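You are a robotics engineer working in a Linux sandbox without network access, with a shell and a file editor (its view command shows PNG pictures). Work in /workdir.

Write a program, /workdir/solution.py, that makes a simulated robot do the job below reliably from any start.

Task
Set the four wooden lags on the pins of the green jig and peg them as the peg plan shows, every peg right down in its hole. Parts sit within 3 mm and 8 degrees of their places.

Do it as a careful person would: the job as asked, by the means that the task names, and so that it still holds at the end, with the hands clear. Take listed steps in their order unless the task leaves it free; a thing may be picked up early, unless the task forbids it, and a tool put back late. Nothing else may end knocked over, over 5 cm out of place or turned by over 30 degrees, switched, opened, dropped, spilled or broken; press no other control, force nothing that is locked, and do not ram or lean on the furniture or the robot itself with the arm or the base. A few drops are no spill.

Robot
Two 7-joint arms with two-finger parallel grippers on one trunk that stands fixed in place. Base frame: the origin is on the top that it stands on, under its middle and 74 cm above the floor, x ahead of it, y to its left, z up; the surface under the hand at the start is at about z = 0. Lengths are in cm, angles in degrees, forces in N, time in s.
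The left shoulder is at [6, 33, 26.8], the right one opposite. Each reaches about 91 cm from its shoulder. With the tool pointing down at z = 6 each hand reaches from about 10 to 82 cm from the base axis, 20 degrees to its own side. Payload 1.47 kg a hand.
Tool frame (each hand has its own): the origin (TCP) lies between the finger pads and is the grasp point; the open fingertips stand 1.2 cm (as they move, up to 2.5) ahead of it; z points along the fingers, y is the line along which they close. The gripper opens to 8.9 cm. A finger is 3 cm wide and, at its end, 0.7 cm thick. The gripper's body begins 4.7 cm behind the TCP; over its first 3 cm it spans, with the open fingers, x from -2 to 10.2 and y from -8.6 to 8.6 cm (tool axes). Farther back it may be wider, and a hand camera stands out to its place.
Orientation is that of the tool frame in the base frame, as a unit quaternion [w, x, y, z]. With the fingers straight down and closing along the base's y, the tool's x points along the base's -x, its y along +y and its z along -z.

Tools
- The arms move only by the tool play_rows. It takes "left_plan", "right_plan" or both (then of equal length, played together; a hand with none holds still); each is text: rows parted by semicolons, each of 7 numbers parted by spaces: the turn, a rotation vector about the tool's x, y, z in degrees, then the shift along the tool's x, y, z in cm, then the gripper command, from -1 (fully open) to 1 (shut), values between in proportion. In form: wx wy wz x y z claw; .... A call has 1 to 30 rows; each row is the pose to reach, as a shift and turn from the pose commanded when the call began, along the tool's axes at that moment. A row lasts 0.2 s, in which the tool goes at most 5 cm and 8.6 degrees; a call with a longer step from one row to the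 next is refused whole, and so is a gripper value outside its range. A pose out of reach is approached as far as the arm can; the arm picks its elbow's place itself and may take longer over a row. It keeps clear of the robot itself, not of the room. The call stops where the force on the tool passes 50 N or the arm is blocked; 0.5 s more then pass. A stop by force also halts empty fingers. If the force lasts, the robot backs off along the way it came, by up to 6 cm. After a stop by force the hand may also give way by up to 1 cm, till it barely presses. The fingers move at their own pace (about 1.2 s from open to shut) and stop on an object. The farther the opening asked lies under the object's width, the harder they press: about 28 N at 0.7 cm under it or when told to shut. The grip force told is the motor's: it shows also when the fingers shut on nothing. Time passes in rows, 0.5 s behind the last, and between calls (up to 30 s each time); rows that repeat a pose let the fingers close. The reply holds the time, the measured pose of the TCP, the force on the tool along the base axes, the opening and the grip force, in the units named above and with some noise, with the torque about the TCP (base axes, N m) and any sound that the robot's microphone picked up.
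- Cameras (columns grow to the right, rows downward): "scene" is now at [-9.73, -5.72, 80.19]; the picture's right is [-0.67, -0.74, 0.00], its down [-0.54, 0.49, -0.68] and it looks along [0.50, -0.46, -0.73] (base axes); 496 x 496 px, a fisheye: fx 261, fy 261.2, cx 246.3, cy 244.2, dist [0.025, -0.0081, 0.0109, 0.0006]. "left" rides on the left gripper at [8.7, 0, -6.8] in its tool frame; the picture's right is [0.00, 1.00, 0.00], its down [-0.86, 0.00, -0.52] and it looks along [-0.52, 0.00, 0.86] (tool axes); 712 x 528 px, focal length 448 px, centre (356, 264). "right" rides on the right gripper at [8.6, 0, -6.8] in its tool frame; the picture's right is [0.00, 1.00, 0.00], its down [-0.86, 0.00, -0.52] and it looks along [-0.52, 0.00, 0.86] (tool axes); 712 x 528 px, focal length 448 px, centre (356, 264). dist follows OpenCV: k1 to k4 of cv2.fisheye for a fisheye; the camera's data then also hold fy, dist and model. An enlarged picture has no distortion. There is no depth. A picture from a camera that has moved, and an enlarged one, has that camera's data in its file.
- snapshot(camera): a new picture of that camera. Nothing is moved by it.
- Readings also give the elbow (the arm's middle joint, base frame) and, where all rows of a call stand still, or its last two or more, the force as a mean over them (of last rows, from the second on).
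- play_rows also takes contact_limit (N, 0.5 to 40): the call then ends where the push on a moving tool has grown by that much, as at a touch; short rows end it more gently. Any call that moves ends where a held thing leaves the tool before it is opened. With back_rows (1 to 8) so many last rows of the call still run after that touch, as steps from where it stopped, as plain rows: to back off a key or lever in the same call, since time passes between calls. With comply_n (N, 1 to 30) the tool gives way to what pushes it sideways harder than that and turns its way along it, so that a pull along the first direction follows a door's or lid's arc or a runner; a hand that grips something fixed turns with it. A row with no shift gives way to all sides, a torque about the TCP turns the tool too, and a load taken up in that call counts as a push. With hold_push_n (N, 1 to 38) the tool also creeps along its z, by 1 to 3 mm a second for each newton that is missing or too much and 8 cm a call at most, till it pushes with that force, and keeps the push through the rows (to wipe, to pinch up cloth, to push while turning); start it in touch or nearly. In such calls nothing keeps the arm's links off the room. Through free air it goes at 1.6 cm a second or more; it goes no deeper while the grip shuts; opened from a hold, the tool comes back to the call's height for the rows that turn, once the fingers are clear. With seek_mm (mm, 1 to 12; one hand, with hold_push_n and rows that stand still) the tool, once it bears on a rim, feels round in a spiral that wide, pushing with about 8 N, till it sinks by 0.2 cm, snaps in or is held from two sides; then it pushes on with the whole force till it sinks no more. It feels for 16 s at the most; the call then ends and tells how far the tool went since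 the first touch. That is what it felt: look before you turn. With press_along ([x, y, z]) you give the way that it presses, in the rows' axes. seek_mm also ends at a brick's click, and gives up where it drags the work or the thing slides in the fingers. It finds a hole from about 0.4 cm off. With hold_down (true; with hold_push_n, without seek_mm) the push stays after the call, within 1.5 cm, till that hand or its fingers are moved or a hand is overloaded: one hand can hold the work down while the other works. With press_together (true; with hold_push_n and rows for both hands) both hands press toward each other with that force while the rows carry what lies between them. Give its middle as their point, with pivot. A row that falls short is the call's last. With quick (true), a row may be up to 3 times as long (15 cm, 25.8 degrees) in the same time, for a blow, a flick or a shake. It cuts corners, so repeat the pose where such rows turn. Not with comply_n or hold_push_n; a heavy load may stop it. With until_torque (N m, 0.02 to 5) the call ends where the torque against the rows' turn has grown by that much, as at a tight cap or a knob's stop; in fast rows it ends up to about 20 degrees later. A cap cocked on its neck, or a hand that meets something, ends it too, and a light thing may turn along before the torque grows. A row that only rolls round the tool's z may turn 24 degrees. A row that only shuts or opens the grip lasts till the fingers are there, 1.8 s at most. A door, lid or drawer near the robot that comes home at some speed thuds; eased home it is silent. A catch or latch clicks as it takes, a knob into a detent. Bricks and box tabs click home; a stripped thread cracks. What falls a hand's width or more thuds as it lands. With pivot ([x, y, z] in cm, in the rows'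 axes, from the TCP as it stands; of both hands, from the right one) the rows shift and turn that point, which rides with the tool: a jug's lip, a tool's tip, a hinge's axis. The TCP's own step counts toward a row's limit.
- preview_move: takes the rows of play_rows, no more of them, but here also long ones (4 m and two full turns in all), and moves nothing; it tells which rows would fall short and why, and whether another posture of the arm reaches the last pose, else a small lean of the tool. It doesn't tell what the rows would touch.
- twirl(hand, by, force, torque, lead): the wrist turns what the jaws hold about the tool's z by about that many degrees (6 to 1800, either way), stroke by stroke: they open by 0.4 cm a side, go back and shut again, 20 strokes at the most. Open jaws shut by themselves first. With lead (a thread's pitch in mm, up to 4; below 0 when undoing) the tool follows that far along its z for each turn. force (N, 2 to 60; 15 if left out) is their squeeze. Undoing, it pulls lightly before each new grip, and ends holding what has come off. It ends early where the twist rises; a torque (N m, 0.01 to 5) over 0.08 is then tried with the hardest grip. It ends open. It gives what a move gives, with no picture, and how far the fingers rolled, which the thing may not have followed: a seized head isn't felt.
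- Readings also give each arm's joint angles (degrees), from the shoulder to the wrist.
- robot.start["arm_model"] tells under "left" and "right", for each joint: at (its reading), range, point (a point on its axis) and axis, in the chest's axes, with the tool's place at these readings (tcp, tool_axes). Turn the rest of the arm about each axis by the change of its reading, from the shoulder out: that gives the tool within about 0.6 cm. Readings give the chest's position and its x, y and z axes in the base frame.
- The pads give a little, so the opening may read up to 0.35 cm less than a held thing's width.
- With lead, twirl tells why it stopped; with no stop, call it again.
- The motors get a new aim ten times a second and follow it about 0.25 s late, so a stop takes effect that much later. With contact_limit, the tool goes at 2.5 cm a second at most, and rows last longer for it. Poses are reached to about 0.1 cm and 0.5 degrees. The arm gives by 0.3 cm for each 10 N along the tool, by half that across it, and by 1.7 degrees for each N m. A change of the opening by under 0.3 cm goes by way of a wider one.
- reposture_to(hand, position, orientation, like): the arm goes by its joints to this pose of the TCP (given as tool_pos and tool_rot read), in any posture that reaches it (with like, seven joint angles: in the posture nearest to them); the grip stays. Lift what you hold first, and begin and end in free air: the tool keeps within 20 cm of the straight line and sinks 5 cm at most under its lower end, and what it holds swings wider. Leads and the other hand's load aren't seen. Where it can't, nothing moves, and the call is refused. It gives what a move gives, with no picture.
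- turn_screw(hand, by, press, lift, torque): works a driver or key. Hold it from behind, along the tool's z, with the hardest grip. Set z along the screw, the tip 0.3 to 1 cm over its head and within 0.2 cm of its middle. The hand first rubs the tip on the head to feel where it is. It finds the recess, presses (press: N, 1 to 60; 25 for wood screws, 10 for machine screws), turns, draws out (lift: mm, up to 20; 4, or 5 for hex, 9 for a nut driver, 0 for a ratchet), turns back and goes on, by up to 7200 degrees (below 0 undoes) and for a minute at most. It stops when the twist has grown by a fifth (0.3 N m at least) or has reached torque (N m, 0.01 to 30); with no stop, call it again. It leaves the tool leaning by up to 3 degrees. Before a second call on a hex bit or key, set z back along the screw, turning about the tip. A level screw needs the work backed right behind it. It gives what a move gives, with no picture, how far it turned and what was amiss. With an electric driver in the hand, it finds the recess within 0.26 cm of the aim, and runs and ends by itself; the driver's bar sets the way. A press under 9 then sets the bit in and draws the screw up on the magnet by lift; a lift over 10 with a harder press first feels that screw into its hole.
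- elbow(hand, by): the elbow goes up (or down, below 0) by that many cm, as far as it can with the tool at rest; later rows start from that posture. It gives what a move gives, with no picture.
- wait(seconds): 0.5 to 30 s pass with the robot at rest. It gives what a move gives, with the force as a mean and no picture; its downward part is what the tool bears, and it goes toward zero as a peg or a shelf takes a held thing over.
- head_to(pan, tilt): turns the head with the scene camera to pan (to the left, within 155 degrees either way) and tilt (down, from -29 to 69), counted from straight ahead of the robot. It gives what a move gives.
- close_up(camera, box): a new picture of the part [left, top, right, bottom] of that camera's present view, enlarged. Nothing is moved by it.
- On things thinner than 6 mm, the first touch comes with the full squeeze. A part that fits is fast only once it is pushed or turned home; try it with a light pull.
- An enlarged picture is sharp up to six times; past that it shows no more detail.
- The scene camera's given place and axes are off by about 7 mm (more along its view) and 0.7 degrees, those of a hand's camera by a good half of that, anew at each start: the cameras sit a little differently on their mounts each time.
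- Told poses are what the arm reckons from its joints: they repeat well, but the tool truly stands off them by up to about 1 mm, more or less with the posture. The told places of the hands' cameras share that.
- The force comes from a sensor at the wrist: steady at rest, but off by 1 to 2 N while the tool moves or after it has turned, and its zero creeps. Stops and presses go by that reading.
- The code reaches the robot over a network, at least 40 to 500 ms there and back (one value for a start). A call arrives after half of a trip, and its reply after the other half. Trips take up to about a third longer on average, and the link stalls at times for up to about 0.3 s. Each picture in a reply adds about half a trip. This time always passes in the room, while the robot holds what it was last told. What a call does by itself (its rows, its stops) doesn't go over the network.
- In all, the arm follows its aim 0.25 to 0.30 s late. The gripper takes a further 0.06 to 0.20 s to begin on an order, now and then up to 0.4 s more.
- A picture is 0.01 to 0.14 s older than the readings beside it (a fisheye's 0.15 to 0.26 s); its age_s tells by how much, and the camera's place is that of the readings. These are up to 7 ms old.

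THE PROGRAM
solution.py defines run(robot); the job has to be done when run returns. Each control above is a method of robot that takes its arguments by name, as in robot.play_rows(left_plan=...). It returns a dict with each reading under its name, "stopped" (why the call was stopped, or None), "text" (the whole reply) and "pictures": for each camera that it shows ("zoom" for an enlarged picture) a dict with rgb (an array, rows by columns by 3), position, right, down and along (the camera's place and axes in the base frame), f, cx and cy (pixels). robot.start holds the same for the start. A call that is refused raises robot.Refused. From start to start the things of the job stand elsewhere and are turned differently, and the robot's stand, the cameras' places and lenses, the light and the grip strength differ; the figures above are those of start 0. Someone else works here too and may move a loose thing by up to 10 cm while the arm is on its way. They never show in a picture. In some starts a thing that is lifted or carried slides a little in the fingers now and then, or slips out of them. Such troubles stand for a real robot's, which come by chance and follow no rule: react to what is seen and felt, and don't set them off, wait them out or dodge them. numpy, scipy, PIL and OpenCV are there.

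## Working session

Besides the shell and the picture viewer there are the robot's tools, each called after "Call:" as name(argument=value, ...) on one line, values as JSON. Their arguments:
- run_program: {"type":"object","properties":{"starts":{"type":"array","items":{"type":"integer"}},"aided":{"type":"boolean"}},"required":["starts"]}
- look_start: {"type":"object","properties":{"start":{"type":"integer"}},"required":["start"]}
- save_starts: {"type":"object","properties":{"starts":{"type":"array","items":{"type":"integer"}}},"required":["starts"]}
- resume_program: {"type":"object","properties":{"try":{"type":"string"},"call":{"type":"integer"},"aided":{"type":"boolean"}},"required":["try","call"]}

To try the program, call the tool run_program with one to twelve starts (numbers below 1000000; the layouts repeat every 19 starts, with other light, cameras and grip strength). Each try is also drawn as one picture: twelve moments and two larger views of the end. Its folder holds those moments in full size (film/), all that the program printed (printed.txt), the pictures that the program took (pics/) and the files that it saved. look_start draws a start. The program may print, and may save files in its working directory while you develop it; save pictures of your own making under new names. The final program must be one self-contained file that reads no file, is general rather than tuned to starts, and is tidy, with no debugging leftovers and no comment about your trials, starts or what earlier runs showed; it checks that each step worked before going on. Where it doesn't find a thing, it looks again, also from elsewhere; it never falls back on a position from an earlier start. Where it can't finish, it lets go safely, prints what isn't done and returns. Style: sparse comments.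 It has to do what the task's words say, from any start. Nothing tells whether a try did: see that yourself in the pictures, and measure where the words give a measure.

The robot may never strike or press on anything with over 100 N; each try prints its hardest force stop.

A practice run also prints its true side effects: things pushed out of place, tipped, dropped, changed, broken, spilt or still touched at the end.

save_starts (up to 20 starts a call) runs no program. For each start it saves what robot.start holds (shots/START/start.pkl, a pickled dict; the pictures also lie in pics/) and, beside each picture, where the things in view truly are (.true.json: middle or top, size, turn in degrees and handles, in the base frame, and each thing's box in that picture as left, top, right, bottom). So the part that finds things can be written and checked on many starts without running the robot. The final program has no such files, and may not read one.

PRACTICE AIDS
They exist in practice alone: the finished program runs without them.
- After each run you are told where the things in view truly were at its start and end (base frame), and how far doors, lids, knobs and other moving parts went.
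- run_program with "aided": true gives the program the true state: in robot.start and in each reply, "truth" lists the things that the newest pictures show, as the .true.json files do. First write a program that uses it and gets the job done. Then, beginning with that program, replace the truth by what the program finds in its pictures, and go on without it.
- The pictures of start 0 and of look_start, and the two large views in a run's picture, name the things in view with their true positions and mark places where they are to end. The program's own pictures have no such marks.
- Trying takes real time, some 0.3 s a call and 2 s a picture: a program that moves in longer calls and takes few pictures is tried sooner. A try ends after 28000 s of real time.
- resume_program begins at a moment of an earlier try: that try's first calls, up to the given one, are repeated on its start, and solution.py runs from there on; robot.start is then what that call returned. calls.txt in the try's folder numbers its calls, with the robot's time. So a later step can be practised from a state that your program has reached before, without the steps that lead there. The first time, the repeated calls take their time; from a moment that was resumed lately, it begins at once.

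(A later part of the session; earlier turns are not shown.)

```bash
cd /workdir && ls && ls dev dev/src runs && wc -l dev/src/*.py && cat dev/src/a_geo.py dev/src/b_arm.py
```

```text
dev
mont.py
pics
runs
shots
solution.py
start0
v
dev:
L.py
ba.py
base0.py
build.py
drawarm.py
drawarm2.py
hook.py
jigfit.py
kin0.py
lib.py
p_seek.py
p_survey.py
probe_common.py
show.py
sph0.py
src
t_find.py
track.py
u.py

dev/src:
a_geo.py
b_arm.py
c_eye.py
d_fit.py
e_find.py
f_job.py

runs:
002_start2
003_start0
004_start0
005_start0
005_start10
006_start0
007_start0
008_start0
008_start1
008_start2
009_start0
009_start1
010_start0
010_start1
010_start2
010_start3
010_start4
010_start5
011_start4
011_start5
012_start10
012_start11
012_start2
012_start3
012_start4
012_start5
012_start6
012_start7
012_start8
012_start9
  157 dev/src/a_geo.py
  298 dev/src/b_arm.py
   81 dev/src/c_eye.py
   90 dev/src/d_fit.py
  179 dev/src/e_find.py
  326 dev/src/f_job.py
 1131 total
"""Set the four lags on the jig's pins and peg them as the plan shows.

Lengths are in cm and angles in degrees; a pose is a 4 x 4 matrix. The frame of a lag or a peg lies
in the middle of its top face, z up and, for a lag, x along it. The jig's frame lies on the bench
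under its middle, x from the front row to the back, y toward its yellow stripe.
"""
import itertools
from collections import namedtuple

import cv2
import numpy as np
from numpy.linalg import inv, norm
from scipy import ndimage
from scipy.optimize import least_squares
from scipy.sparse.csgraph import dijkstra
from scipy.spatial import cKDTree
from scipy.spatial.transform import Rotation

LAG_HALF, LAG_HEIGHT = (10.6, 1.3), 1.4
HOLES = np.array([-9.4, -6.9, -4.6, -2.3, 0, 2.3, 4.6, 6.9, 9.4])
HOLE_RADIUS = 0.405
JIG_HALF, PLATE_TOP, PIN_TOP, SEAT_TOP = (9.9, 12.42), 1.13, 3.37, 3.0
ROWS = np.array([-6.3, -2.1, 2.1, 6.3])
STRIPE_AT, STRIPE_HALF = 11.71, (7.82, 0.51)
RACK_HALF, RACK_TOP = (10.0, 6.0), 1.8
PEG_RADIUS, HEAD, SHANK = 0.65, 2.0, 1.3
PANEL_HALF, PLAN_ROWS, PLAN_COLUMNS = (11.78, 16.05), np.linspace(-6.67, 8.8, 4), np.linspace(8.83, -9.67, 7)

FULL_OPENING = 8.88
TRAVEL_FLOOR = 5.6
BODY_MARGIN = 2.0
UP = np.array([0.0, 0.0, 1.0])


class Setback(Exception):
    """A step did not work; the job goes on after a fresh look."""


class NoWay(Setback):
    """The arm cannot get to a place."""


# Geometry

def turn(axis, angle):
    """Rotation matrices about a coordinate axis."""
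    c, s = np.cos(np.radians(angle)), np.sin(np.radians(angle))
    i, j = (axis + 1) % 3, (axis + 2) % 3
    R = np.zeros(np.shape(angle) + (3, 3))
    R[..., axis, axis], R[..., i, i], R[..., j, j], R[..., j, i], R[..., i, j] = 1, c, c, s, -s
    return R


def pose(at=(0, 0, 0), axes=np.eye(3)):
    T = np.eye(4)
    T[:3, :3], T[:3, 3] = axes, at
    return T


def level(x=0, y=0, z=0, yaw=0):
    return pose((x, y, z), turn(2, yaw))


def twist(v):
    return pose(v[:3], Rotation.from_rotvec(v[3:6], degrees=True).as_matrix())


def untwist(T):
    return np.r_[T[:3, 3], Rotation.from_matrix(T[:3, :3]).as_rotvec(degrees=True)]


def place(T, points):
    return np.asarray(points, float) @ T[:3, :3].T + T[:3, 3]


def yaw_of(T):
    return np.degrees(np.arctan2(T[1, 0], T[0, 0]))


def levelled(T, z):
    return level(T[0, 3], T[1, 3], z, yaw_of(T))


def raised(T, height):
    return pose(UP * height) @ T


def distance(a, b):
    return norm(a[:2, 3] - b[:2, 3])


def wrap(angle):
    return (angle + 180) % 360 - 180


def unit(v):
    return v / (norm(v, axis=-1, keepdims=True) + 1e-9)


def circle(count):
    return turn(2, (np.arange(count) + 0.5) * 360 / count)[:, :, 0]


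def grid(xs, ys, zs):
    return np.array(list(itertools.product(xs, ys, zs)), float)


def squares(reach, step):
    ticks = np.arange(-reach, reach + step / 2, step)
    return grid(ticks, ticks, [0])


class Block(namedtuple('Block', 'frame half radius top')):
    """An upright box with rounded corners that stands on the bench."""

    def beside(self, points):
        d = abs((points[..., :2] - self.frame[:2, 3]) @ turn(2, yaw_of(self.frame))[:2, :2]) - self.half
        return norm(np.maximum(d, 0), axis=-1) + np.minimum(d.max(-1), 0) - self.radius

    def gap(self, points):
        side, over = self.beside(points), points[..., 2] - self.top
        return np.where((side > 0) & (over > 0), np.hypot(side, over), np.maximum(side, over))


class Wedge(namedtuple('Wedge', 'block face')):
    """What lies of a block behind a sloping face."""

    def gap(self, points):
        return np.maximum(self.block.gap(points), place(inv(self.face), points[..., :3])[..., 2])


def ball_gap(a, b):
    """Least gap between two sets of balls, given as rows of x, y, z and radius."""
    a, b = a[..., :, None, :], b[..., None, :, :]
    return (norm(a[..., :3] - b[..., :3], axis=-1) - a[..., 3] - b[..., 3]).min((-1, -2))


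def block_gap(balls, blocks):
    gaps = [(block.gap(balls) - balls[..., 3]).min(-1) for block in blocks]
    return np.min(gaps + [np.full(balls.shape[:-2], 99.0)], axis=0)


def carry(frames, balls):
    """Balls moved by one pose or by a stack of poses."""
    balls = np.asarray(balls, float)
    centres = balls[:, :3] @ np.swapaxes(frames[..., :3, :3], -1, -2) + frames[..., None, :3, 3]
    return np.concatenate([centres, np.broadcast_to(balls[:, 3:], centres.shape[:-1] + (1,))], -1)


def balls_at(points, radius=0.0):
    return np.c_[points, np.full(len(points), radius)]


def lowest(balls):
    return (balls[..., 2] - balls[..., 3]).min(-1)


# The robot

LINK_BALLS = [
    [(0, 0, -8, 4.6), (0, -1, -3, 4.8), (0, -1.5, 0, 4.9), (0, 2, 0, 4.9)],
    [(0, 6, 0, 5.0), (0, 7, 5, 5.0), (0, 7, 10, 4.8), (0, 4, 13, 4.8), (0, 0, 13, 4.6), (0, 0, 18, 4.5)],
    [(0, 0, -6.3, 4.5), (2.5, 1, -2.8, 4.6), (5.25, 2, 0, 4.6), (5.25, -3, 0, 4.6)],
    [(0, -7.5, 0, 4.6), (-4, -7.5, 3.5, 4.2), (-7.75, -6.5, 7.5, 4.4), (-7.75, -1, 10, 4.6), (-7.75, 0, 14, 4.3)],
    [(0, 0, -16, 4.3), (0, -1.5, -11.5, 4.3), (0, -4.5, -6, 3.8), (0, -4.5, 0, 4.0)],
    [(0, 0.5, 0, 4.0), (-4, 0, 0, 4.0), (-7.6, 0, -1, 4.4), (-7.6, 0, 3, 4.2), (-7.6, 0, 7, 4.2)]]
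POLE_BALLS = np.vstack([[(0, 0, 2, 4.6), (3, 0, 10, 3.4), (-2, 0, 10, 3.4), (-14, 0, 78, 9)],
                        np.linspace((-1, 0, 12, 2.2), (-16, 0, 75, 2.2), 16)])


def finger_points(opening, side):
    """Points on the edges of one finger, in the tool frame."""
    pad = side * opening / 2
    faces = [pad, pad + side * 0.8]
    return np.vstack([grid(np.linspace(-1.25, 1.25, 6), faces, [2.5]),
                      grid([-1.5, 1.5], faces, [2.25, 1.6, 1, 0.3, -1.6]),
                      grid([-1.5, 0, 1.5], [pad + side * 1.6], [0.3]),
                      grid([-1.5, 1.5], [pad + side * 2.3], [-1.8])])


def finger_retreat(opening):
    """How far the fingertips draw back as the gripper opens."""
    return 1.3 * (opening / FULL_OPENING) ** 2.6


def hand_balls(opening):
    knuckle = 5.0 + 0.39 * opening
    edges = [finger_points(opening, 1), finger_points(opening, -1),
             grid([-0.8, 0.8], [-knuckle, knuckle], [-4, -6]), grid([-2, 2], [-5.2, -2, 2, 5.2], [-4.7]),
             grid([-5.6], [-1.7, 0, 1.7], [-7.5, -10, -12.3]), grid([-2.5, 2.5], [-5.3, 5.3], [-9, -13])]
    return np.vstack([balls_at(np.vstack(edges)), [(8.5, 0, -6.8, 2.0), (6, 0, -9.5, 1.2), (0, 0, -12.5, 4.0)]])


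class Chain:
    """Kinematics of one arm."""
    AXES = (2, 1, 2, 1, 2, 1, 2)

    def __init__(self, start, hand):
        model = start['arm_model'][hand]
        self.signs = np.where(np.array(self.AXES) == 2, np.sign(model['axis'][0][2]), 1.0)
        self.limits = np.array(model['range'])
        points = np.array(model['point'] + [model['tcp']]) + start['chest position']
        R, self.steps = np.eye(3), [points[0]]
        for k, axis in enumerate(self.AXES):
            R = R @ turn(axis, self.signs[k] * model['at'][k])
            self.steps.append(R.T @ (points[k + 1] - points[k]))
        self.tool = pose(self.steps[7], Rotation.from_matrix(R.T @ np.array(model['tool_axes']).T).as_matrix())
        self.shoulder = points[0]

    def frames(self, joints):
        """The poses of the seven links and of the tool."""
        angles = np.asarray(joints) * self.signs
        T, frames = np.eye(4), []
        for k, axis in enumerate(self.AXES):
            step = np.broadcast_to(pose(self.steps[k]), angles.shape[:-1] + (4, 4)).copy()
            step[..., :3, :3] = turn(axis, angles[..., k])
            T = T @ step
            frames.append(T)
        return frames + [T @ self.tool]

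    def postures(self, T):
        """Elbow-up postures that reach a tool pose, one for each angle of the last joint."""
        q7 = np.arange(-172, 172.1, 2.0)
        upper, fore = self.steps[2] + self.steps[3], self.steps[4]
        flange = T @ inv(self.tool)
        R6 = flange[:3, :3] @ turn(2, -q7)
        wrist = flange[:3, 3] - R6 @ self.steps[6] - self.shoulder
        w6 = np.einsum('nji,nj->ni', R6, wrist)
        found = []
        with np.errstate(invalid='ignore'):
            bend = np.arccos(((wrist ** 2).sum(1) - upper @ upper - fore @ fore) / (2 * norm(upper) * norm(fore)))
            q4 = np.degrees(bend + np.arctan2(upper[0], upper[2]) - np.arctan2(fore[0], fore[2]))
            w4 = turn(1, -q4) @ upper + fore
            spread = np.arccos(w4[:, 2] / np.hypot(w6[:, 0], w6[:, 2]))
            for side in (1, -1):
                q6 = wrap(np.degrees(side * spread - np.arctan2(w6[:, 0], w6[:, 2])))
                w5 = np.einsum('nij,nj->ni', turn(1, q6), w6)
                q5 = wrap(np.degrees(np.arctan2(w4[:, 1], w4[:, 0]) - np.arctan2(w5[:, 1], w5[:, 0])))
                R3 = R6 @ turn(1, -q6) @ turn(2, -q5) @ turn(1, -q4)
                q1, q2, q3 = np.degrees([np.arctan2(R3[:, 1, 2], R3[:, 0, 2]), np.arccos(R3[:, 2, 2]),
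                                         np.arctan2(R3[:, 2, 1], -R3[:, 2, 0])])
                found += [np.c_[q1, q2, q3, q4, q5, q6, q7], np.c_[wrap(q1 + 180), -q2, wrap(q3 + 180), q4, q5, q6, q7]]
        q = np.vstack(found) * self.signs
        return q[self.allows(q)]

    def allows(self, q):
        inside = ((q > self.limits[:, 0] + 2.5) & (q < self.limits[:, 1] - 2.5)).all(1)
        return inside & (abs(q[:, 2]) < 80) & (abs(q[:, 4]) < 110) & (q[:, 5] > 12) & (q[:, 5] < 128)


class Arm:
    """The right arm: where it is free to go, and its moves."""

    def __init__(self, robot):
        self.robot, self.reading = robot, robot.start
        self.chain, self.left = Chain(robot.start, 'right'), Chain(robot.start, 'left')
        foot = pose(self.chain.shoulder * [1, 1, 0])
        self.column = Block(foot, (0, 0), 4.9, 22)
        self.stands = [Block(foot, (0, 0), 6.4, 7.3), self.column, Block(pose(self.left.shoulder), (0, 0), 6.4, 22)]
        self.fixed_balls = POLE_BALLS
        self.tall_things = []
        self.floor, self.far_edge = 27.0, 52.0
        self.load = np.zeros((0, 4))
        self.aim, self.claw = self.measured(), -1.0
        self.random = np.random.default_rng(0)

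    @property
    def joints(self):
        return np.array(self.reading['right_joint angles'])

    @property
    def opening(self):
        return self.reading['right_opening']

    def measured(self, hand='right'):
        axes = Rotation.from_quat(np.roll(self.reading[hand + '_tool_rot'], -1)).as_matrix()
        return pose(self.reading[hand + '_tool_pos'], axes)

    def clearance(self, joints, opening, load=(), travelling=False):
        """Room to spare, for each posture, toward the robot itself and toward tall things."""
        frames = self.chain.frames(joints)
        links = [carry(frame, balls) for frame, balls in zip(frames, LINK_BALLS)]
        hand = carry(frames[-1], hand_balls(opening))
        inner, limbs = np.concatenate(links[:2], 1), np.concatenate(links[1:], 1)
        outer = np.concatenate([links[4][:, 2:], links[5], hand], 1)
        whole = np.concatenate([limbs, hand], 1)
        gaps = [block_gap(outer, self.stands) - BODY_MARGIN, ball_gap(outer, inner) - BODY_MARGIN,
                ball_gap(whole, self.near_balls(whole)) - BODY_MARGIN, block_gap(whole, self.tall_things) - 1,
                lowest(limbs) - 8, self.far_edge - (whole[..., 0] + whole[..., 3]).max(1)]
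        if travelling:
            gaps.append(lowest(hand) - self.floor)
        if len(load):
            held = carry(frames[-1], load)
            gaps += [block_gap(held, [self.column] + self.tall_things) - 1, lowest(held) - self.floor,
                     ball_gap(held, self.fixed_balls) - 1, ball_gap(held, inner) - 1]
        return np.min(gaps, axis=0)

    def near_balls(self, balls):
        low, high = balls[..., :3].min((0, 1)), balls[..., :3].max((0, 1))
        centres = self.fixed_balls[:, :3]
        away = norm(centres - np.clip(centres, low, high), axis=1) - self.fixed_balls[:, 3]
        return self.fixed_balls[away <= max(9, away.min())]

    def best_posture(self, T, opening, like=None):
        """The cost and the joint angles of the easiest clear posture for a pose, or infinity and None."""
        q = self.chain.postures(T)
        cost = (abs(q[:, 2]) / 60 + np.maximum(q[:, 3] - 168, 0) / 8 + np.maximum(abs(q[:, 6]) - 160, 0) / 12
                + np.maximum(abs(q[:, 1]) - 55, 0) / 20 + np.maximum(30 - q[:, 5], 0) / 15)
        if like is not None:
            cost = cost + abs(q - like).max(1, initial=0) / 15
        order = np.argsort(cost)
        for batch in (order[:3], order[3::2]):
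            if len(batch):
                room = self.clearance(q[batch], opening)
                total = np.where(room > 0, cost[batch] + 2 * np.maximum(1.2 - room, 0), np.inf)
                if np.isfinite(total.min()):
                    return total.min(), q[batch][total.argmin()]
        return np.inf, None

    def route(self, goal, refused):
        """Postures that lead to the goal by clear, straight joint moves."""
        ends = np.array([self.joints, goal])
        slack = np.minimum(self.clearance(ends, self.opening, self.load, True) - 0.1, 0)

        def clear(q):
            nearness = np.clip(1.3 - abs(q[:, None] - ends).max(2) / 20, 0, 1)
            return self.clearance(q, self.opening, self.load, True) >= (slack * nearness).min(1)

        def passable(a, b):
            if any(abs(hop - [a, b]).max() < 8 for hop in refused):
                return False
            line = np.linspace(a, b, int(abs(a - b).max() / 2.5) + 3)
            return clear(line[1::5]).all() and clear(line).all()

        if passable(*ends):
            return [goal]
        nodes = list(ends)
        for q, (out, rise) in itertools.product(ends, [(0, 3), (3, 1), (3, 6), (0, 12), (6, 14)]):
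            T = self.chain.frames(q)[-1]
            outward = unit((T[:3, 3] - self.chain.shoulder) * [1, 1, 0])
            _, raised = self.best_posture(pose(out * outward + rise * UP) @ T, self.opening, q)
            nodes += [] if raised is None else [raised]
        pairs = np.array(nodes)[self.random.integers(len(nodes), size=(2, 300))]
        share = np.clip(self.random.random((300, 1)) + self.random.normal(0, 0.2, (300, 7)), 0, 1)
        extra = pairs[0] + share * (pairs[1] - pairs[0]) + self.random.normal(0, 8, (300, 7))
        extra = extra[self.chain.allows(extra)]
        nodes = np.vstack([nodes, extra[clear(extra)][:50]])
        steps = nodes[:, None] - nodes
        costs = abs(steps).max(2) + 0.4 * norm(steps, axis=2) + 35
        checked = set()
        for _ in range(600):
            length, before = dijkstra(costs, indices=0, return_predecessors=True)
            if np.isinf(length[1]):
                break
            path = [1]
            while path[0]:
                path.insert(0, before[path[0]])
            for a, b in zip(path, path[1:]):
                if (a, b) not in checked and not passable(nodes[a], nodes[b]):
                    costs[a, b] = costs[b, a] = np.inf
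                    break
                checked.add((a, b))
            else:
                return nodes[path[1:]]
        raise NoWay('found no clear way')

    def travel(self, goal):
        refused = []
        while len(refused) < 8:
            for q in self.route(goal, refused):
                T = self.chain.frames(q)[-1]
                quaternion = np.roll(Rotation.from_matrix(T[:3, :3]).as_quat(), 1)
                try:
                    self.reading = self.robot.reposture_to(hand='right', position=T[:3, 3].tolist(),
                                                           orientation=quaternion.tolist(), like=q.tolist())
                except self.robot.Refused:
                    refused.append(np.array([self.joints, q]))
                    break
                self.arrive(T)
            else:
                return
        raise NoWay('the way was refused')

    def arrive(self, T, may_stop=False):
        """Notes the pose now commanded and checks that the move and the load came through."""
        off = untwist(inv(T) @ self.measured())
        astray = norm(off[:3]) > 0.5 or norm(off[3:]) > 2
        self.aim = self.measured() if astray else T
        if len(self.load) and self.opening < 0.5:
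            raise Setback('the part slipped out of the fingers')
        if (astray or self.reading['stopped']) and not may_stop:
            raise Setback(f"a move fell short: {self.reading['stopped']}")

    @staticmethod
    def rows(start, poses, claw, step=3.0, rest=0):
        lines, last = [], np.zeros(6)
        for T in poses:
            v = untwist(inv(start) @ T)
            count = int(max(norm(v[:3] - last[:3]) / step, norm(v[3:] - last[3:]) / 6)) + 1
            lines += list(np.linspace(last, v, count + 1)[1:])
            last = v
        return ';'.join(' '.join(f'{x:.3f}' for x in (*v[3:], *v[:3], claw)) for v in lines + [last] * rest)

    def reaches(self, *poses):
        text = self.robot.preview_move(right_plan=self.rows(self.aim, poses, self.claw))['text']
        return 'fall short' not in text

    def glide(self, *poses, step=2.0):
        self.reading = self.robot.play_rows(right_plan=self.rows(self.aim, poses, self.claw, step))
        self.arrive(poses[-1])

    def feel(self, T, force):
        """Goes straight toward a pose till something pushes back; returns how much of the way is left."""
        way = T[:3, 3] - self.aim[:3, 3]
        plan = self.rows(self.aim, [T], self.claw, max(0.25, norm(way) / 12))
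        self.reading = self.robot.play_rows(right_plan=plan, contact_limit=force)
        left = (T[:3, 3] - self.measured()[:3, 3]) @ unit(way)
        self.arrive(pose(-left * unit(way)) @ T if self.reading['stopped'] else T, may_stop=True)
        return left

    def feel_round(self, force, width):
        """Bears down on a rim and feels round in a spiral till the held part sinks."""
        self.reading = self.robot.play_rows(right_plan=self.rows(self.aim, [self.aim], self.claw), hold_push_n=force,
                                            seek_mm=10 * width, press_along=(-self.aim[2, :3]).tolist())
        self.arrive(self.measured(), may_stop=True)

    def set_opening(self, width):
        self.claw = float(np.clip(1 - 2 * width / FULL_OPENING, -1, 1))
        self.reading = self.robot.play_rows(right_plan=self.rows(self.aim, [self.aim], self.claw))

    def release(self, width):
        self.load = self.load[:0]
        self.set_opening(width)

    def over(self, T, opening, load=(), spare=0.5):
        """The pose straight above T from which the hand can travel."""
        low = lowest(carry(T, np.vstack([hand_balls(opening), *load])))
        return pose(UP * max(TRAVEL_FLOOR + spare - low, 0)) @ T

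    def rise(self):
        top = self.over(self.aim, self.opening, self.load)
        if top[2, 3] - self.aim[2, 3] > 0.3:
            self.glide(top, step=1.2)

    def park_left(self):
        """Takes the left hand up and over to its own side."""
        start = self.measured('left')
        side = pose(self.left.shoulder + [27, 0, 25], start[:3, :3])
        way = [pose(UP * max(38 - start[2, 3], 1)) @ start, side]
        self.reading = self.robot.play_rows(left_plan=self.rows(start, way, -1, 4.5))
        frames = self.left.frames(self.reading['left_joint angles'])
        links = [carry(frame, balls) for frame, balls in zip(frames, LINK_BALLS)]
        self.fixed_balls = np.vstack([POLE_BALLS, *links, carry(frames[-1], [(0, 0, -7, 10.5)])])
```

```bash
cd /workdir && cat dev/src/c_eye.py dev/src/d_fit.py
```

```text
# The hand camera

class Picture:
    """One picture of the hand camera, with the part that the fingers hide marked off."""

    def __init__(self, eye, shot, reading):
        self.eye, self.rgb, opening = eye, np.asarray(shot['rgb'], np.float32), reading['right_opening']
        self.tool = pose(reading['right_tool_pos'], (camera_pose(shot) @ inv(eye.mount))[:3, :3])
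        self.focal, self.centre = shot['f'], np.array([shot['cx'], shot['cy']]) - 0.5
        self.free = np.zeros(self.rgb.shape[:2], np.uint8)
        self.free[4:-4, 4:-4] = 1
        for side in (1, -1):
            finger = finger_points(opening, side) - UP * finger_retreat(opening)
            corners = self.pixels(place(self.tool, finger))
            corners = np.vstack([corners, corners + [side * 12, -8], corners + [side * 150, 300]])
            cv2.fillConvexPoly(self.free, cv2.convexHull(corners.astype(np.int32)), 0)

    @property
    def frame(self):
        return self.tool @ self.eye.mount @ self.eye.correction

    def pixels(self, points, frame=None):
        local = place(inv(self.frame if frame is None else frame), points)
        return self.centre + self.focal * local[..., :2] / np.maximum(local[..., 2:], 0.5)

    def on_level(self, pixels, z):
        flat = (np.asarray(pixels, float) - self.centre) / self.focal
        rays = np.concatenate([flat, np.ones_like(flat[..., :1])], -1) @ self.frame[:3, :3].T
        return self.frame[:3, 3] + rays * (z - self.frame[2, 3]) / np.minimum(rays[..., 2:], -0.05)

    def scale(self, frame):
        return self.focal / norm(frame[:3, 3] - self.frame[:3, 3])

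    def sees(self, points):
        return sample(self.free, self.pixels(points)) > 0


def camera_pose(shot):
    axes = np.array([shot['right'], shot['down'], shot['along']]).T
    return pose(shot['position'], Rotation.from_matrix(axes).as_matrix())


def sample(image, pixels):
    count = pixels.size // 2
    spots = np.resize(np.r_[pixels.ravel(), 0, 0].astype(np.float32), (count // 512 + 1, 512, 2))
    values = cv2.remap(image, spots, None, cv2.INTER_LINEAR, borderMode=cv2.BORDER_REPLICATE)
    return values.reshape(-1, *image.shape[2:])[:count].reshape(pixels.shape[:-1] + image.shape[2:])


class Eye:
    """The right hand's camera: its place on the hand, and where to hold it."""

    def __init__(self, robot, arm):
        self.robot, self.arm = robot, arm
        self.mount = inv(arm.measured()) @ camera_pose(robot.start['pictures']['right'])
        self.correction = np.eye(4)

    def snap(self):
        return Picture(self, self.robot.snapshot(camera='right')['pictures']['right'], self.arm.reading)

    def viewpoint(self, target, distance, heading, tilt):
        """The tool pose from which the camera looks at a point, tilted from straight down toward the heading."""
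        axes = turn(2, heading - 90) @ turn(0, 180 + tilt)
        return pose(target - distance * axes[:, 2], axes) @ inv(self.mount)

    def look(self, target, distance, headings=range(0, 360, 20), tilts=(0, -15, 15)):
        """Goes to the easiest of the viewpoints, the first tilt preferred, and takes a picture."""
        options = []
        for heading, (rank, tilt) in itertools.product(headings, enumerate(tilts)):
            T = self.viewpoint(np.asarray(target, float), distance, heading, tilt)
            cost, q = self.arm.best_posture(T, self.arm.opening)
            if q is not None and self.arm.clearance(q[None], self.arm.opening, self.arm.load, True)[0] > 0:
                options.append((cost + (rank > 0) * 1.5 + abs(q - self.arm.joints).max() / 90, q))
        for _, q in sorted(options, key=lambda option: option[0])[:3]:
            try:
                self.arm.travel(q)
            except NoWay:
                continue
            return self.snap()
        raise NoWay('no viewpoint is in reach')

# Fitting models to pictures. A model is a list of convex shapes, each with a mix of red, green and
# blue that is stronger inside it than around it.

Shape = namedtuple('Shape', 'corners colour count')
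Fit = namedtuple('Fit', 'frame share')
SHIFTED, FLAT, RAISED, PITCHED, FREE = (0, 1), (0, 1, 5), (0, 1, 2, 5), (0, 1, 2, 4, 5), (0, 1, 2, 3, 4, 5)


def slab(half, heights, x=0.0, y=0.0):
    return grid([x - half[0], x + half[0]], [y - half[1], y + half[1]], heights)


def disc(radius, z, x=0.0, y=0.0):
    return circle(32) * radius + [x, y, z]


def outline(picture, model, frame):
    """Points on a model's outlines, the way inward from each in the picture, and their colours."""
    points, inward, colours = [], [], []
    for corners, colour, count in model:
        pixels = picture.pixels(place(frame, corners))
        ring = cv2.convexHull(pixels.astype(np.float32), returnPoints=False).ravel()
        ring = np.r_[ring, ring[0]]
        steps = np.diff(pixels[ring], axis=0)
        gone = np.r_[0, np.cumsum(norm(steps, axis=1) + 1e-6)]
        spots = np.interp((np.arange(count) + 0.5) / count * gone[-1], gone, np.arange(len(ring)))
        k = spots.astype(int)
        points.append(corners[ring[k]] + (spots - k)[:, None] * np.diff(corners[ring], axis=0)[k])
        inward.append(unit(steps[k]) @ [[0, 1], [-1, 0]])
        colours += [colour] * count
    return np.vstack(points), np.vstack(inward), np.array(colours, np.float32)


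def likeness(picture, model, frames, width=2.0):
    """For each of several nearby poses, how well the picture's edges agree with the model (at most 1)."""
    frames = np.asarray(frames)
    points, inward, colours = outline(picture, model, frames[len(frames) // 2])
    pixels = picture.pixels(carry(frames, balls_at(points))[..., :3])
    inside, outside = sample(picture.rgb, pixels + width * inward), sample(picture.rgb, pixels - width * inward)
    contrast = ((inside - outside) * colours).sum(-1) / ((inside + outside).mean(-1) + 20)
    seen = sample(picture.free, pixels) > 0
    return (np.tanh(8 * contrast) * seen).sum(1) / np.maximum(seen.sum(1), 0.25 * len(points))


def best_shift(picture, model, frame, reach, step, yaws=(0,)):
    shifts = squares(reach, step)
    frames = np.array([frame @ level(yaw=yaw) for yaw in yaws])[None].repeat(len(shifts), 0)
    frames[..., :3, 3] += shifts[:, None]
    frames = frames.reshape(-1, 4, 4)
    scores = likeness(picture, model, frames, max(1.5, 0.8 * step * picture.scale(frame)))
    return Fit(frames[scores.argmax()], scores.max())


def edges(picture, model, frame, reach):
    """The visible outline points, the steepest edge near each, the way across it and whether it is distinct."""
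    traced = outline(picture, model, frame)
    points, inward, colours = (part[picture.sees(place(frame, traced[0]))] for part in traced)
    pixels = picture.pixels(place(frame, points))
    span = int(2 * max(reach * picture.scale(frame), 2)) + 4
    offsets = np.arange(-span, span + 1) / 2
    profile = sample(picture.rgb, pixels[:, None] + offsets[:, None] * inward[:, None])
    slope = ndimage.gaussian_filter1d((profile * colours[:, None]).sum(-1), 1.6, order=1, axis=1, mode='nearest')
    peak = slope[:, 4:-4].argmax(1) + 4
    low, top, high = (slope[np.arange(len(peak)), peak + k] for k in (-1, 0, 1))
    offset = offsets[peak] + np.clip((high - low) / np.maximum(2 * top - low - high, 1e-6), -1, 1) / 4
    return points, pixels + offset[:, None] * inward, inward, (top > 0.9) & (top >= np.maximum(low, high))


def misfit(pictures, found, frame, nudge=np.eye(4)):
    """Distances in pixels between the edges found and the model's."""
    return np.concatenate([((picture.pixels(place(frame, points), picture.frame @ nudge) - pixels) * inward).sum(1)[ok]
                           for picture, (points, pixels, inward, ok) in zip(pictures, found)])


def solve(errors, count):
    rough = least_squares(errors, np.zeros(count), loss='soft_l1', max_nfev=15).x
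    return least_squares(errors, rough, loss='cauchy', f_scale=0.7, max_nfev=15).x


def fit(pictures, model, frame, free=FLAT, reach=0.3):
    """Refines a pose along its free axes; the share is that of the visible outline which lies on an edge."""
    axes = np.eye(6)[list(free)]
    stiffness = axes @ [0.5, 0.5, 0.5, 0.03, 0.03, 0.03]
    for window in (reach, reach / 2, min(reach / 2, 0.08)):
        found = [edges(picture, model, frame, window) for picture in pictures]
        step = solve(lambda v: np.r_[misfit(pictures, found, frame @ twist(v @ axes)), v * stiffness], len(axes))
        frame = frame @ twist(step @ axes)
    visible = max(sum(len(points) for points, *_ in found), 0.2 * sum(shape.count for shape in model))
    return Fit(frame, (abs(misfit(pictures, found, frame)) < 1.3).sum() / visible)
```

```bash
cd /workdir && cat dev/src/e_find.py
```

```text
# Finding things

LIGHT, DARK, COOL, GREY, DIM = (1, 0, 0), (-1, 0, 0), (-1, 0, 1.15), (1, -1.7, 0.7), (0, -1, 0)
JIG_RIM = ([Shape(slab(STRIPE_HALF, [PLATE_TOP], y=STRIPE_AT), LIGHT, 80),
            Shape(slab(JIG_HALF, [0.05, PLATE_TOP - 0.05]), COOL, 120)]
           + [Shape(disc(0.36, z, x, y), LIGHT, 14) for x, y, z in slab((9.07, 11.57), [1.3])])
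JIG = (JIG_RIM + [Shape(slab((8.13, 0.745), [PLATE_TOP, 1.6], y=y), GREY, 40) for y in HOLES[[0, -1]]]
       + [Shape(disc(0.283, z, x, y), LIGHT, 12) for x, y, z in grid(ROWS, HOLES[[0, -1]], [PIN_TOP])])
LAG_HOLES = [Shape(disc(HOLE_RADIUS, 0, x), DARK, 16) for x in HOLES]
LAG = [Shape(slab(LAG_HALF, [0]), LIGHT, 100)] + LAG_HOLES
RACK = [Shape(slab(RACK_HALF, [0, RACK_TOP]), COOL, 100)]
RACK_HOLES = grid(np.linspace(-8, 8, 5), [-4, 0, 4], [RACK_TOP])
PEG_HEAD = [Shape(np.vstack([disc(0.53, 0), disc(PEG_RADIUS, -0.35), disc(PEG_RADIUS, -HEAD)]), DIM, 40)]
PLAN = ([Shape(slab(PANEL_HALF, [0]), DARK, 120), Shape(slab((10, 0.47), [0], 1, 15.2), LIGHT, 30)]
        + [Shape(slab((1.93, 14.5), [0], x, -0.45), LIGHT, 50) for x in PLAN_ROWS])


def tints(picture):
    """How yellow, how green and how warm each pixel is."""
    r, g, b = cv2.GaussianBlur(picture.rgb, (0, 0), 0.9).transpose(2, 0, 1) + 3
    return (g - b) / (g + b), (g - np.maximum(r, b)) / (g + r), (r - b) / (r + b)


def patches(mask, area):
    contours, _ = cv2.findContours(mask.astype(np.uint8), cv2.RETR_LIST, cv2.CHAIN_APPROX_NONE)
    return [contour[:, 0] for contour in contours if cv2.contourArea(contour) > area]


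def rectangle(picture, contour, z):
    """The frame, length and width of the level rectangle round a patch."""
    (x, y), (a, b), angle = cv2.minAreaRect(picture.on_level(contour, z)[:, :2].astype(np.float32))
    return level(x, y, 0, angle + 90 * (a < b)), max(a, b), min(a, b)


def best_of(fits, least):
    best = max(fits, key=lambda f: f.share, default=Fit(None, 0))
    return best.frame if best.share > least else None


def find_jig(pictures):
    found = []
    for picture in pictures:
        yellow, _, warm = tints(picture)
        for contour in (c for limit in (0.3, 0.37, 0.45, 0.52) for c in patches(yellow * picture.free > limit, 150)):
            stripe, length, width = rectangle(picture, contour, PLATE_TOP)
            if not (6 < length < 17.5 and 0.5 < width < 1.7):
                continue
            for end, yaw in itertools.product((1, -1), (0, 180)):
                guess = stripe @ level(end * (STRIPE_HALF[0] - length / 2), yaw=yaw) @ level(y=-STRIPE_AT)
                plate = place(guess, squares(9, 2) * [1, 1.2, 1] + PLATE_TOP * UP)
                if np.mean((sample(warm, picture.pixels(plate)) < 0.12) & picture.sees(plate)) > 0.5:
                    found.append(fit([picture], JIG, fit([picture], JIG_RIM, guess, RAISED, 1).frame, RAISED))
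    jig = best_of(found, 0.55)
    return None if jig is None else levelled(jig, 0)


def find_rack(pictures):
    found = []
    for picture in pictures:
        _, green, warm = tints(picture)
        for limit in (0.06, 0.11, 0.16, 0.21, 0.26):
            grey = cv2.morphologyEx(((warm < limit) & (green < 0.03)) * picture.free, cv2.MORPH_OPEN, np.ones((5, 5)))
            for contour in patches(grey, 5000):
                guess, length, width = rectangle(picture, contour, RACK_TOP)
                if abs(length - 2 * RACK_HALF[0]) < 2 and abs(width - 2 * RACK_HALF[1]) < 2:
                    found.append(fit([picture], RACK, guess, reach=0.9))
    return best_of(found, 0.6)


def find_card(picture):
    """The pose of the plan's green panel: x up its face, y to the left."""
    yellow, green, _ = tints(picture)
    corners = np.array([(1, 1, 0), (1, -1, 0), (-1, -1, 0), (-1, 1, 0)]) * np.r_[PANEL_HALF, 0]
    for green_limit, yellow_limit in ((0.03, 0.45), (0.0, 0.38), (0.06, 0.52)):
        mask = ((green > green_limit) | (yellow > yellow_limit)) * picture.free
        for contour in patches(cv2.morphologyEx(mask, cv2.MORPH_CLOSE, np.ones((5, 5))), 4000):
            hull = cv2.convexHull(contour)
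            quad = cv2.approxPolyDP(hull, 0.03 * cv2.arcLength(hull, True), True)[:, 0]
            for first in range(4 * (len(quad) == 4)):
                rays = (np.roll(quad, first, 0) - picture.centre) / picture.focal
                _, spin, shift = cv2.solvePnP(corners, rays, np.eye(3), None)
                guess = picture.frame @ pose(shift.ravel(), cv2.Rodrigues(spin)[0])
                if abs(guess[2, 1]) < 0.3 and guess[2, 0] > 0.5 and 5 < guess[2, 3] < 25:
                    card = fit([picture], PLAN, guess, FREE, 1.2)
                    if card.share > 0.7:
                        return card.frame
    return None


def read_plan(picture, card):
    """The colour wanted in each hole, by row from the front and column from the stripe."""
    plan = {}
    for (row, x), (column, y) in itertools.product(enumerate(PLAN_ROWS), enumerate(PLAN_COLUMNS)):
        spots = place(card, np.vstack([disc(0.75, 0, x, y), slab((1.45, 0.8), [0], x, y)]))
        if not picture.sees(spots).all():
            return None
        colours = sample(picture.rgb, picture.pixels(spots))
        red, green, _ = np.median(colours[:-4], axis=0) / np.median(colours[-4:], axis=0)
        if green < 0.65:
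            plan[row, column] = 'red' if red > 1.5 * green else 'black'
    return plan


def card_wedge(card):
    return Wedge(Block(levelled(card, 0) @ level(2.4, -3.6), (9.7, 21), 0, 26.5), card)


def hole_spots(picture, z):
    """Places on a level where the picture has a dark spot as big as a lag's hole."""
    size = HOLE_RADIUS * picture.focal / (picture.frame[2, 3] - z)
    image = np.log(cv2.GaussianBlur(picture.rgb[..., 0], (0, 0), 0.3 * size) + 10)
    window = np.ones((2 * int(1.4 * size) + 1,) * 2, np.uint8)
    depth = cv2.GaussianBlur(cv2.morphologyEx(image, cv2.MORPH_BLACKHAT, window), (0, 0), 0.6 * size)
    peaks = (depth == cv2.dilate(depth, window)) & (depth > 0.22) & (picture.free > 0)
    return picture.on_level(np.argwhere(peaks)[:, ::-1], z)


def find_lags(picture, z, least):
    """Level lags of which at least so many holes show."""
    spots = hole_spots(picture, z)
    tree, guesses, found = cKDTree(spots), [], []
    for a, b in spots[tree.query_pairs(9.8, output_type='ndarray')]:
        if norm(b - a) > 8.7 and tree.query(np.linspace(a, b, 5))[0].max() < 0.3:
            for shift in HOLES[2:7]:
                guess = level(*(a + b) / 2, np.degrees(np.arctan2(*(b - a)[1::-1]))) @ level(shift)
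                matched = (tree.query(place(guess, grid(HOLES, [0], [0])))[0] < 0.45).sum()
                if matched >= least and all(distance(guess, other) > 0.4 for other in guesses):
                    guesses.append(guess)
    for lag in sorted((fit([picture], LAG, guess) for guess in guesses), key=lambda f: -f.share):
        if lag.share > 0.6 and all(lag_block(other).beside(lag.frame[:3, 3]) > 0 for other in found):
            found.append(lag.frame)
    return found


def lag_block(frame):
    return Block(frame, LAG_HALF, 0, frame[2, 3] + LAG_HALF[0] * abs(frame[2, 0]))


def peg_spots(picture):
    """Pixels where a dark or red blob as thick as a peg's head shows."""
    size = PEG_RADIUS * picture.focal / (picture.frame[2, 3] - 2)
    wide, narrow = (cv2.getStructuringElement(cv2.MORPH_ELLIPSE, (2 * int(k * size) + 1,) * 2) for k in (1.7, 0.7))
    image = np.log(cv2.GaussianBlur(picture.rgb[..., 1], (0, 0), 1) + 10)
    depth = cv2.morphologyEx(cv2.morphologyEx(image, cv2.MORPH_BLACKHAT, wide), cv2.MORPH_OPEN, narrow)
    depth = cv2.GaussianBlur(depth, (0, 0), 0.6 * size)
    peaks = (depth == cv2.dilate(depth, wide)) & (depth > 0.12) & (picture.free > 0)
    return np.argwhere(peaks)[:, ::-1]


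def standing_pegs(picture):
    """Pegs that seem to stand on the bench."""
    found = []
    for spot in picture.on_level(peg_spots(picture), SHANK + HEAD / 2):
        guess = best_shift(picture, PEG_HEAD, pose(spot + HEAD / 2 * UP), 0.5, 0.1)
        if guess.share > 0.7:
            found.append(fit([picture], PEG_HEAD, guess.frame, SHIFTED, 0.15))
    return [peg.frame for peg in sorted(found, key=lambda f: -f.share) if peg.share > 0.6]


def peg_colour(picture, frame):
    red, green, _ = np.median(sample(picture.rgb, picture.pixels(place(frame, disc(0.3, -1)))), axis=0)
    return 'red' if red > 1.7 * green + 10 else 'black'


def calibrate(pictures, jig):
    """Finds how the camera really sits on the hand, from views of the jig; returns the jig's fit."""
    eye = pictures[0].eye
    frames = [fit([p], JIG, best_shift(p, JIG_RIM, jig, 2, 0.2, (-1, 0, 1)).frame, FREE, 0.5).frame for p in pictures]
    for _ in range(3):
        found = [edges(picture, JIG, frame, 0.12) for picture, frame in zip(pictures, frames)]

        def errors(v):
            doubt = untwist(eye.correction @ twist(v[:6])) * [0.5, 0.5, 0.2, 0.6, 0.6, 0.9]
            return np.r_[misfit(pictures, found, jig @ level(v[6], v[7], 0, v[8]), twist(v[:6])), np.tile(doubt, 100)]

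        step = solve(errors, 9)
        eye.correction, jig = eye.correction @ twist(step[:6]), jig @ level(step[6], step[7], 0, step[8])
        frames = [jig] * len(pictures)
    return fit(pictures, JIG, jig, reach=0.15)
```

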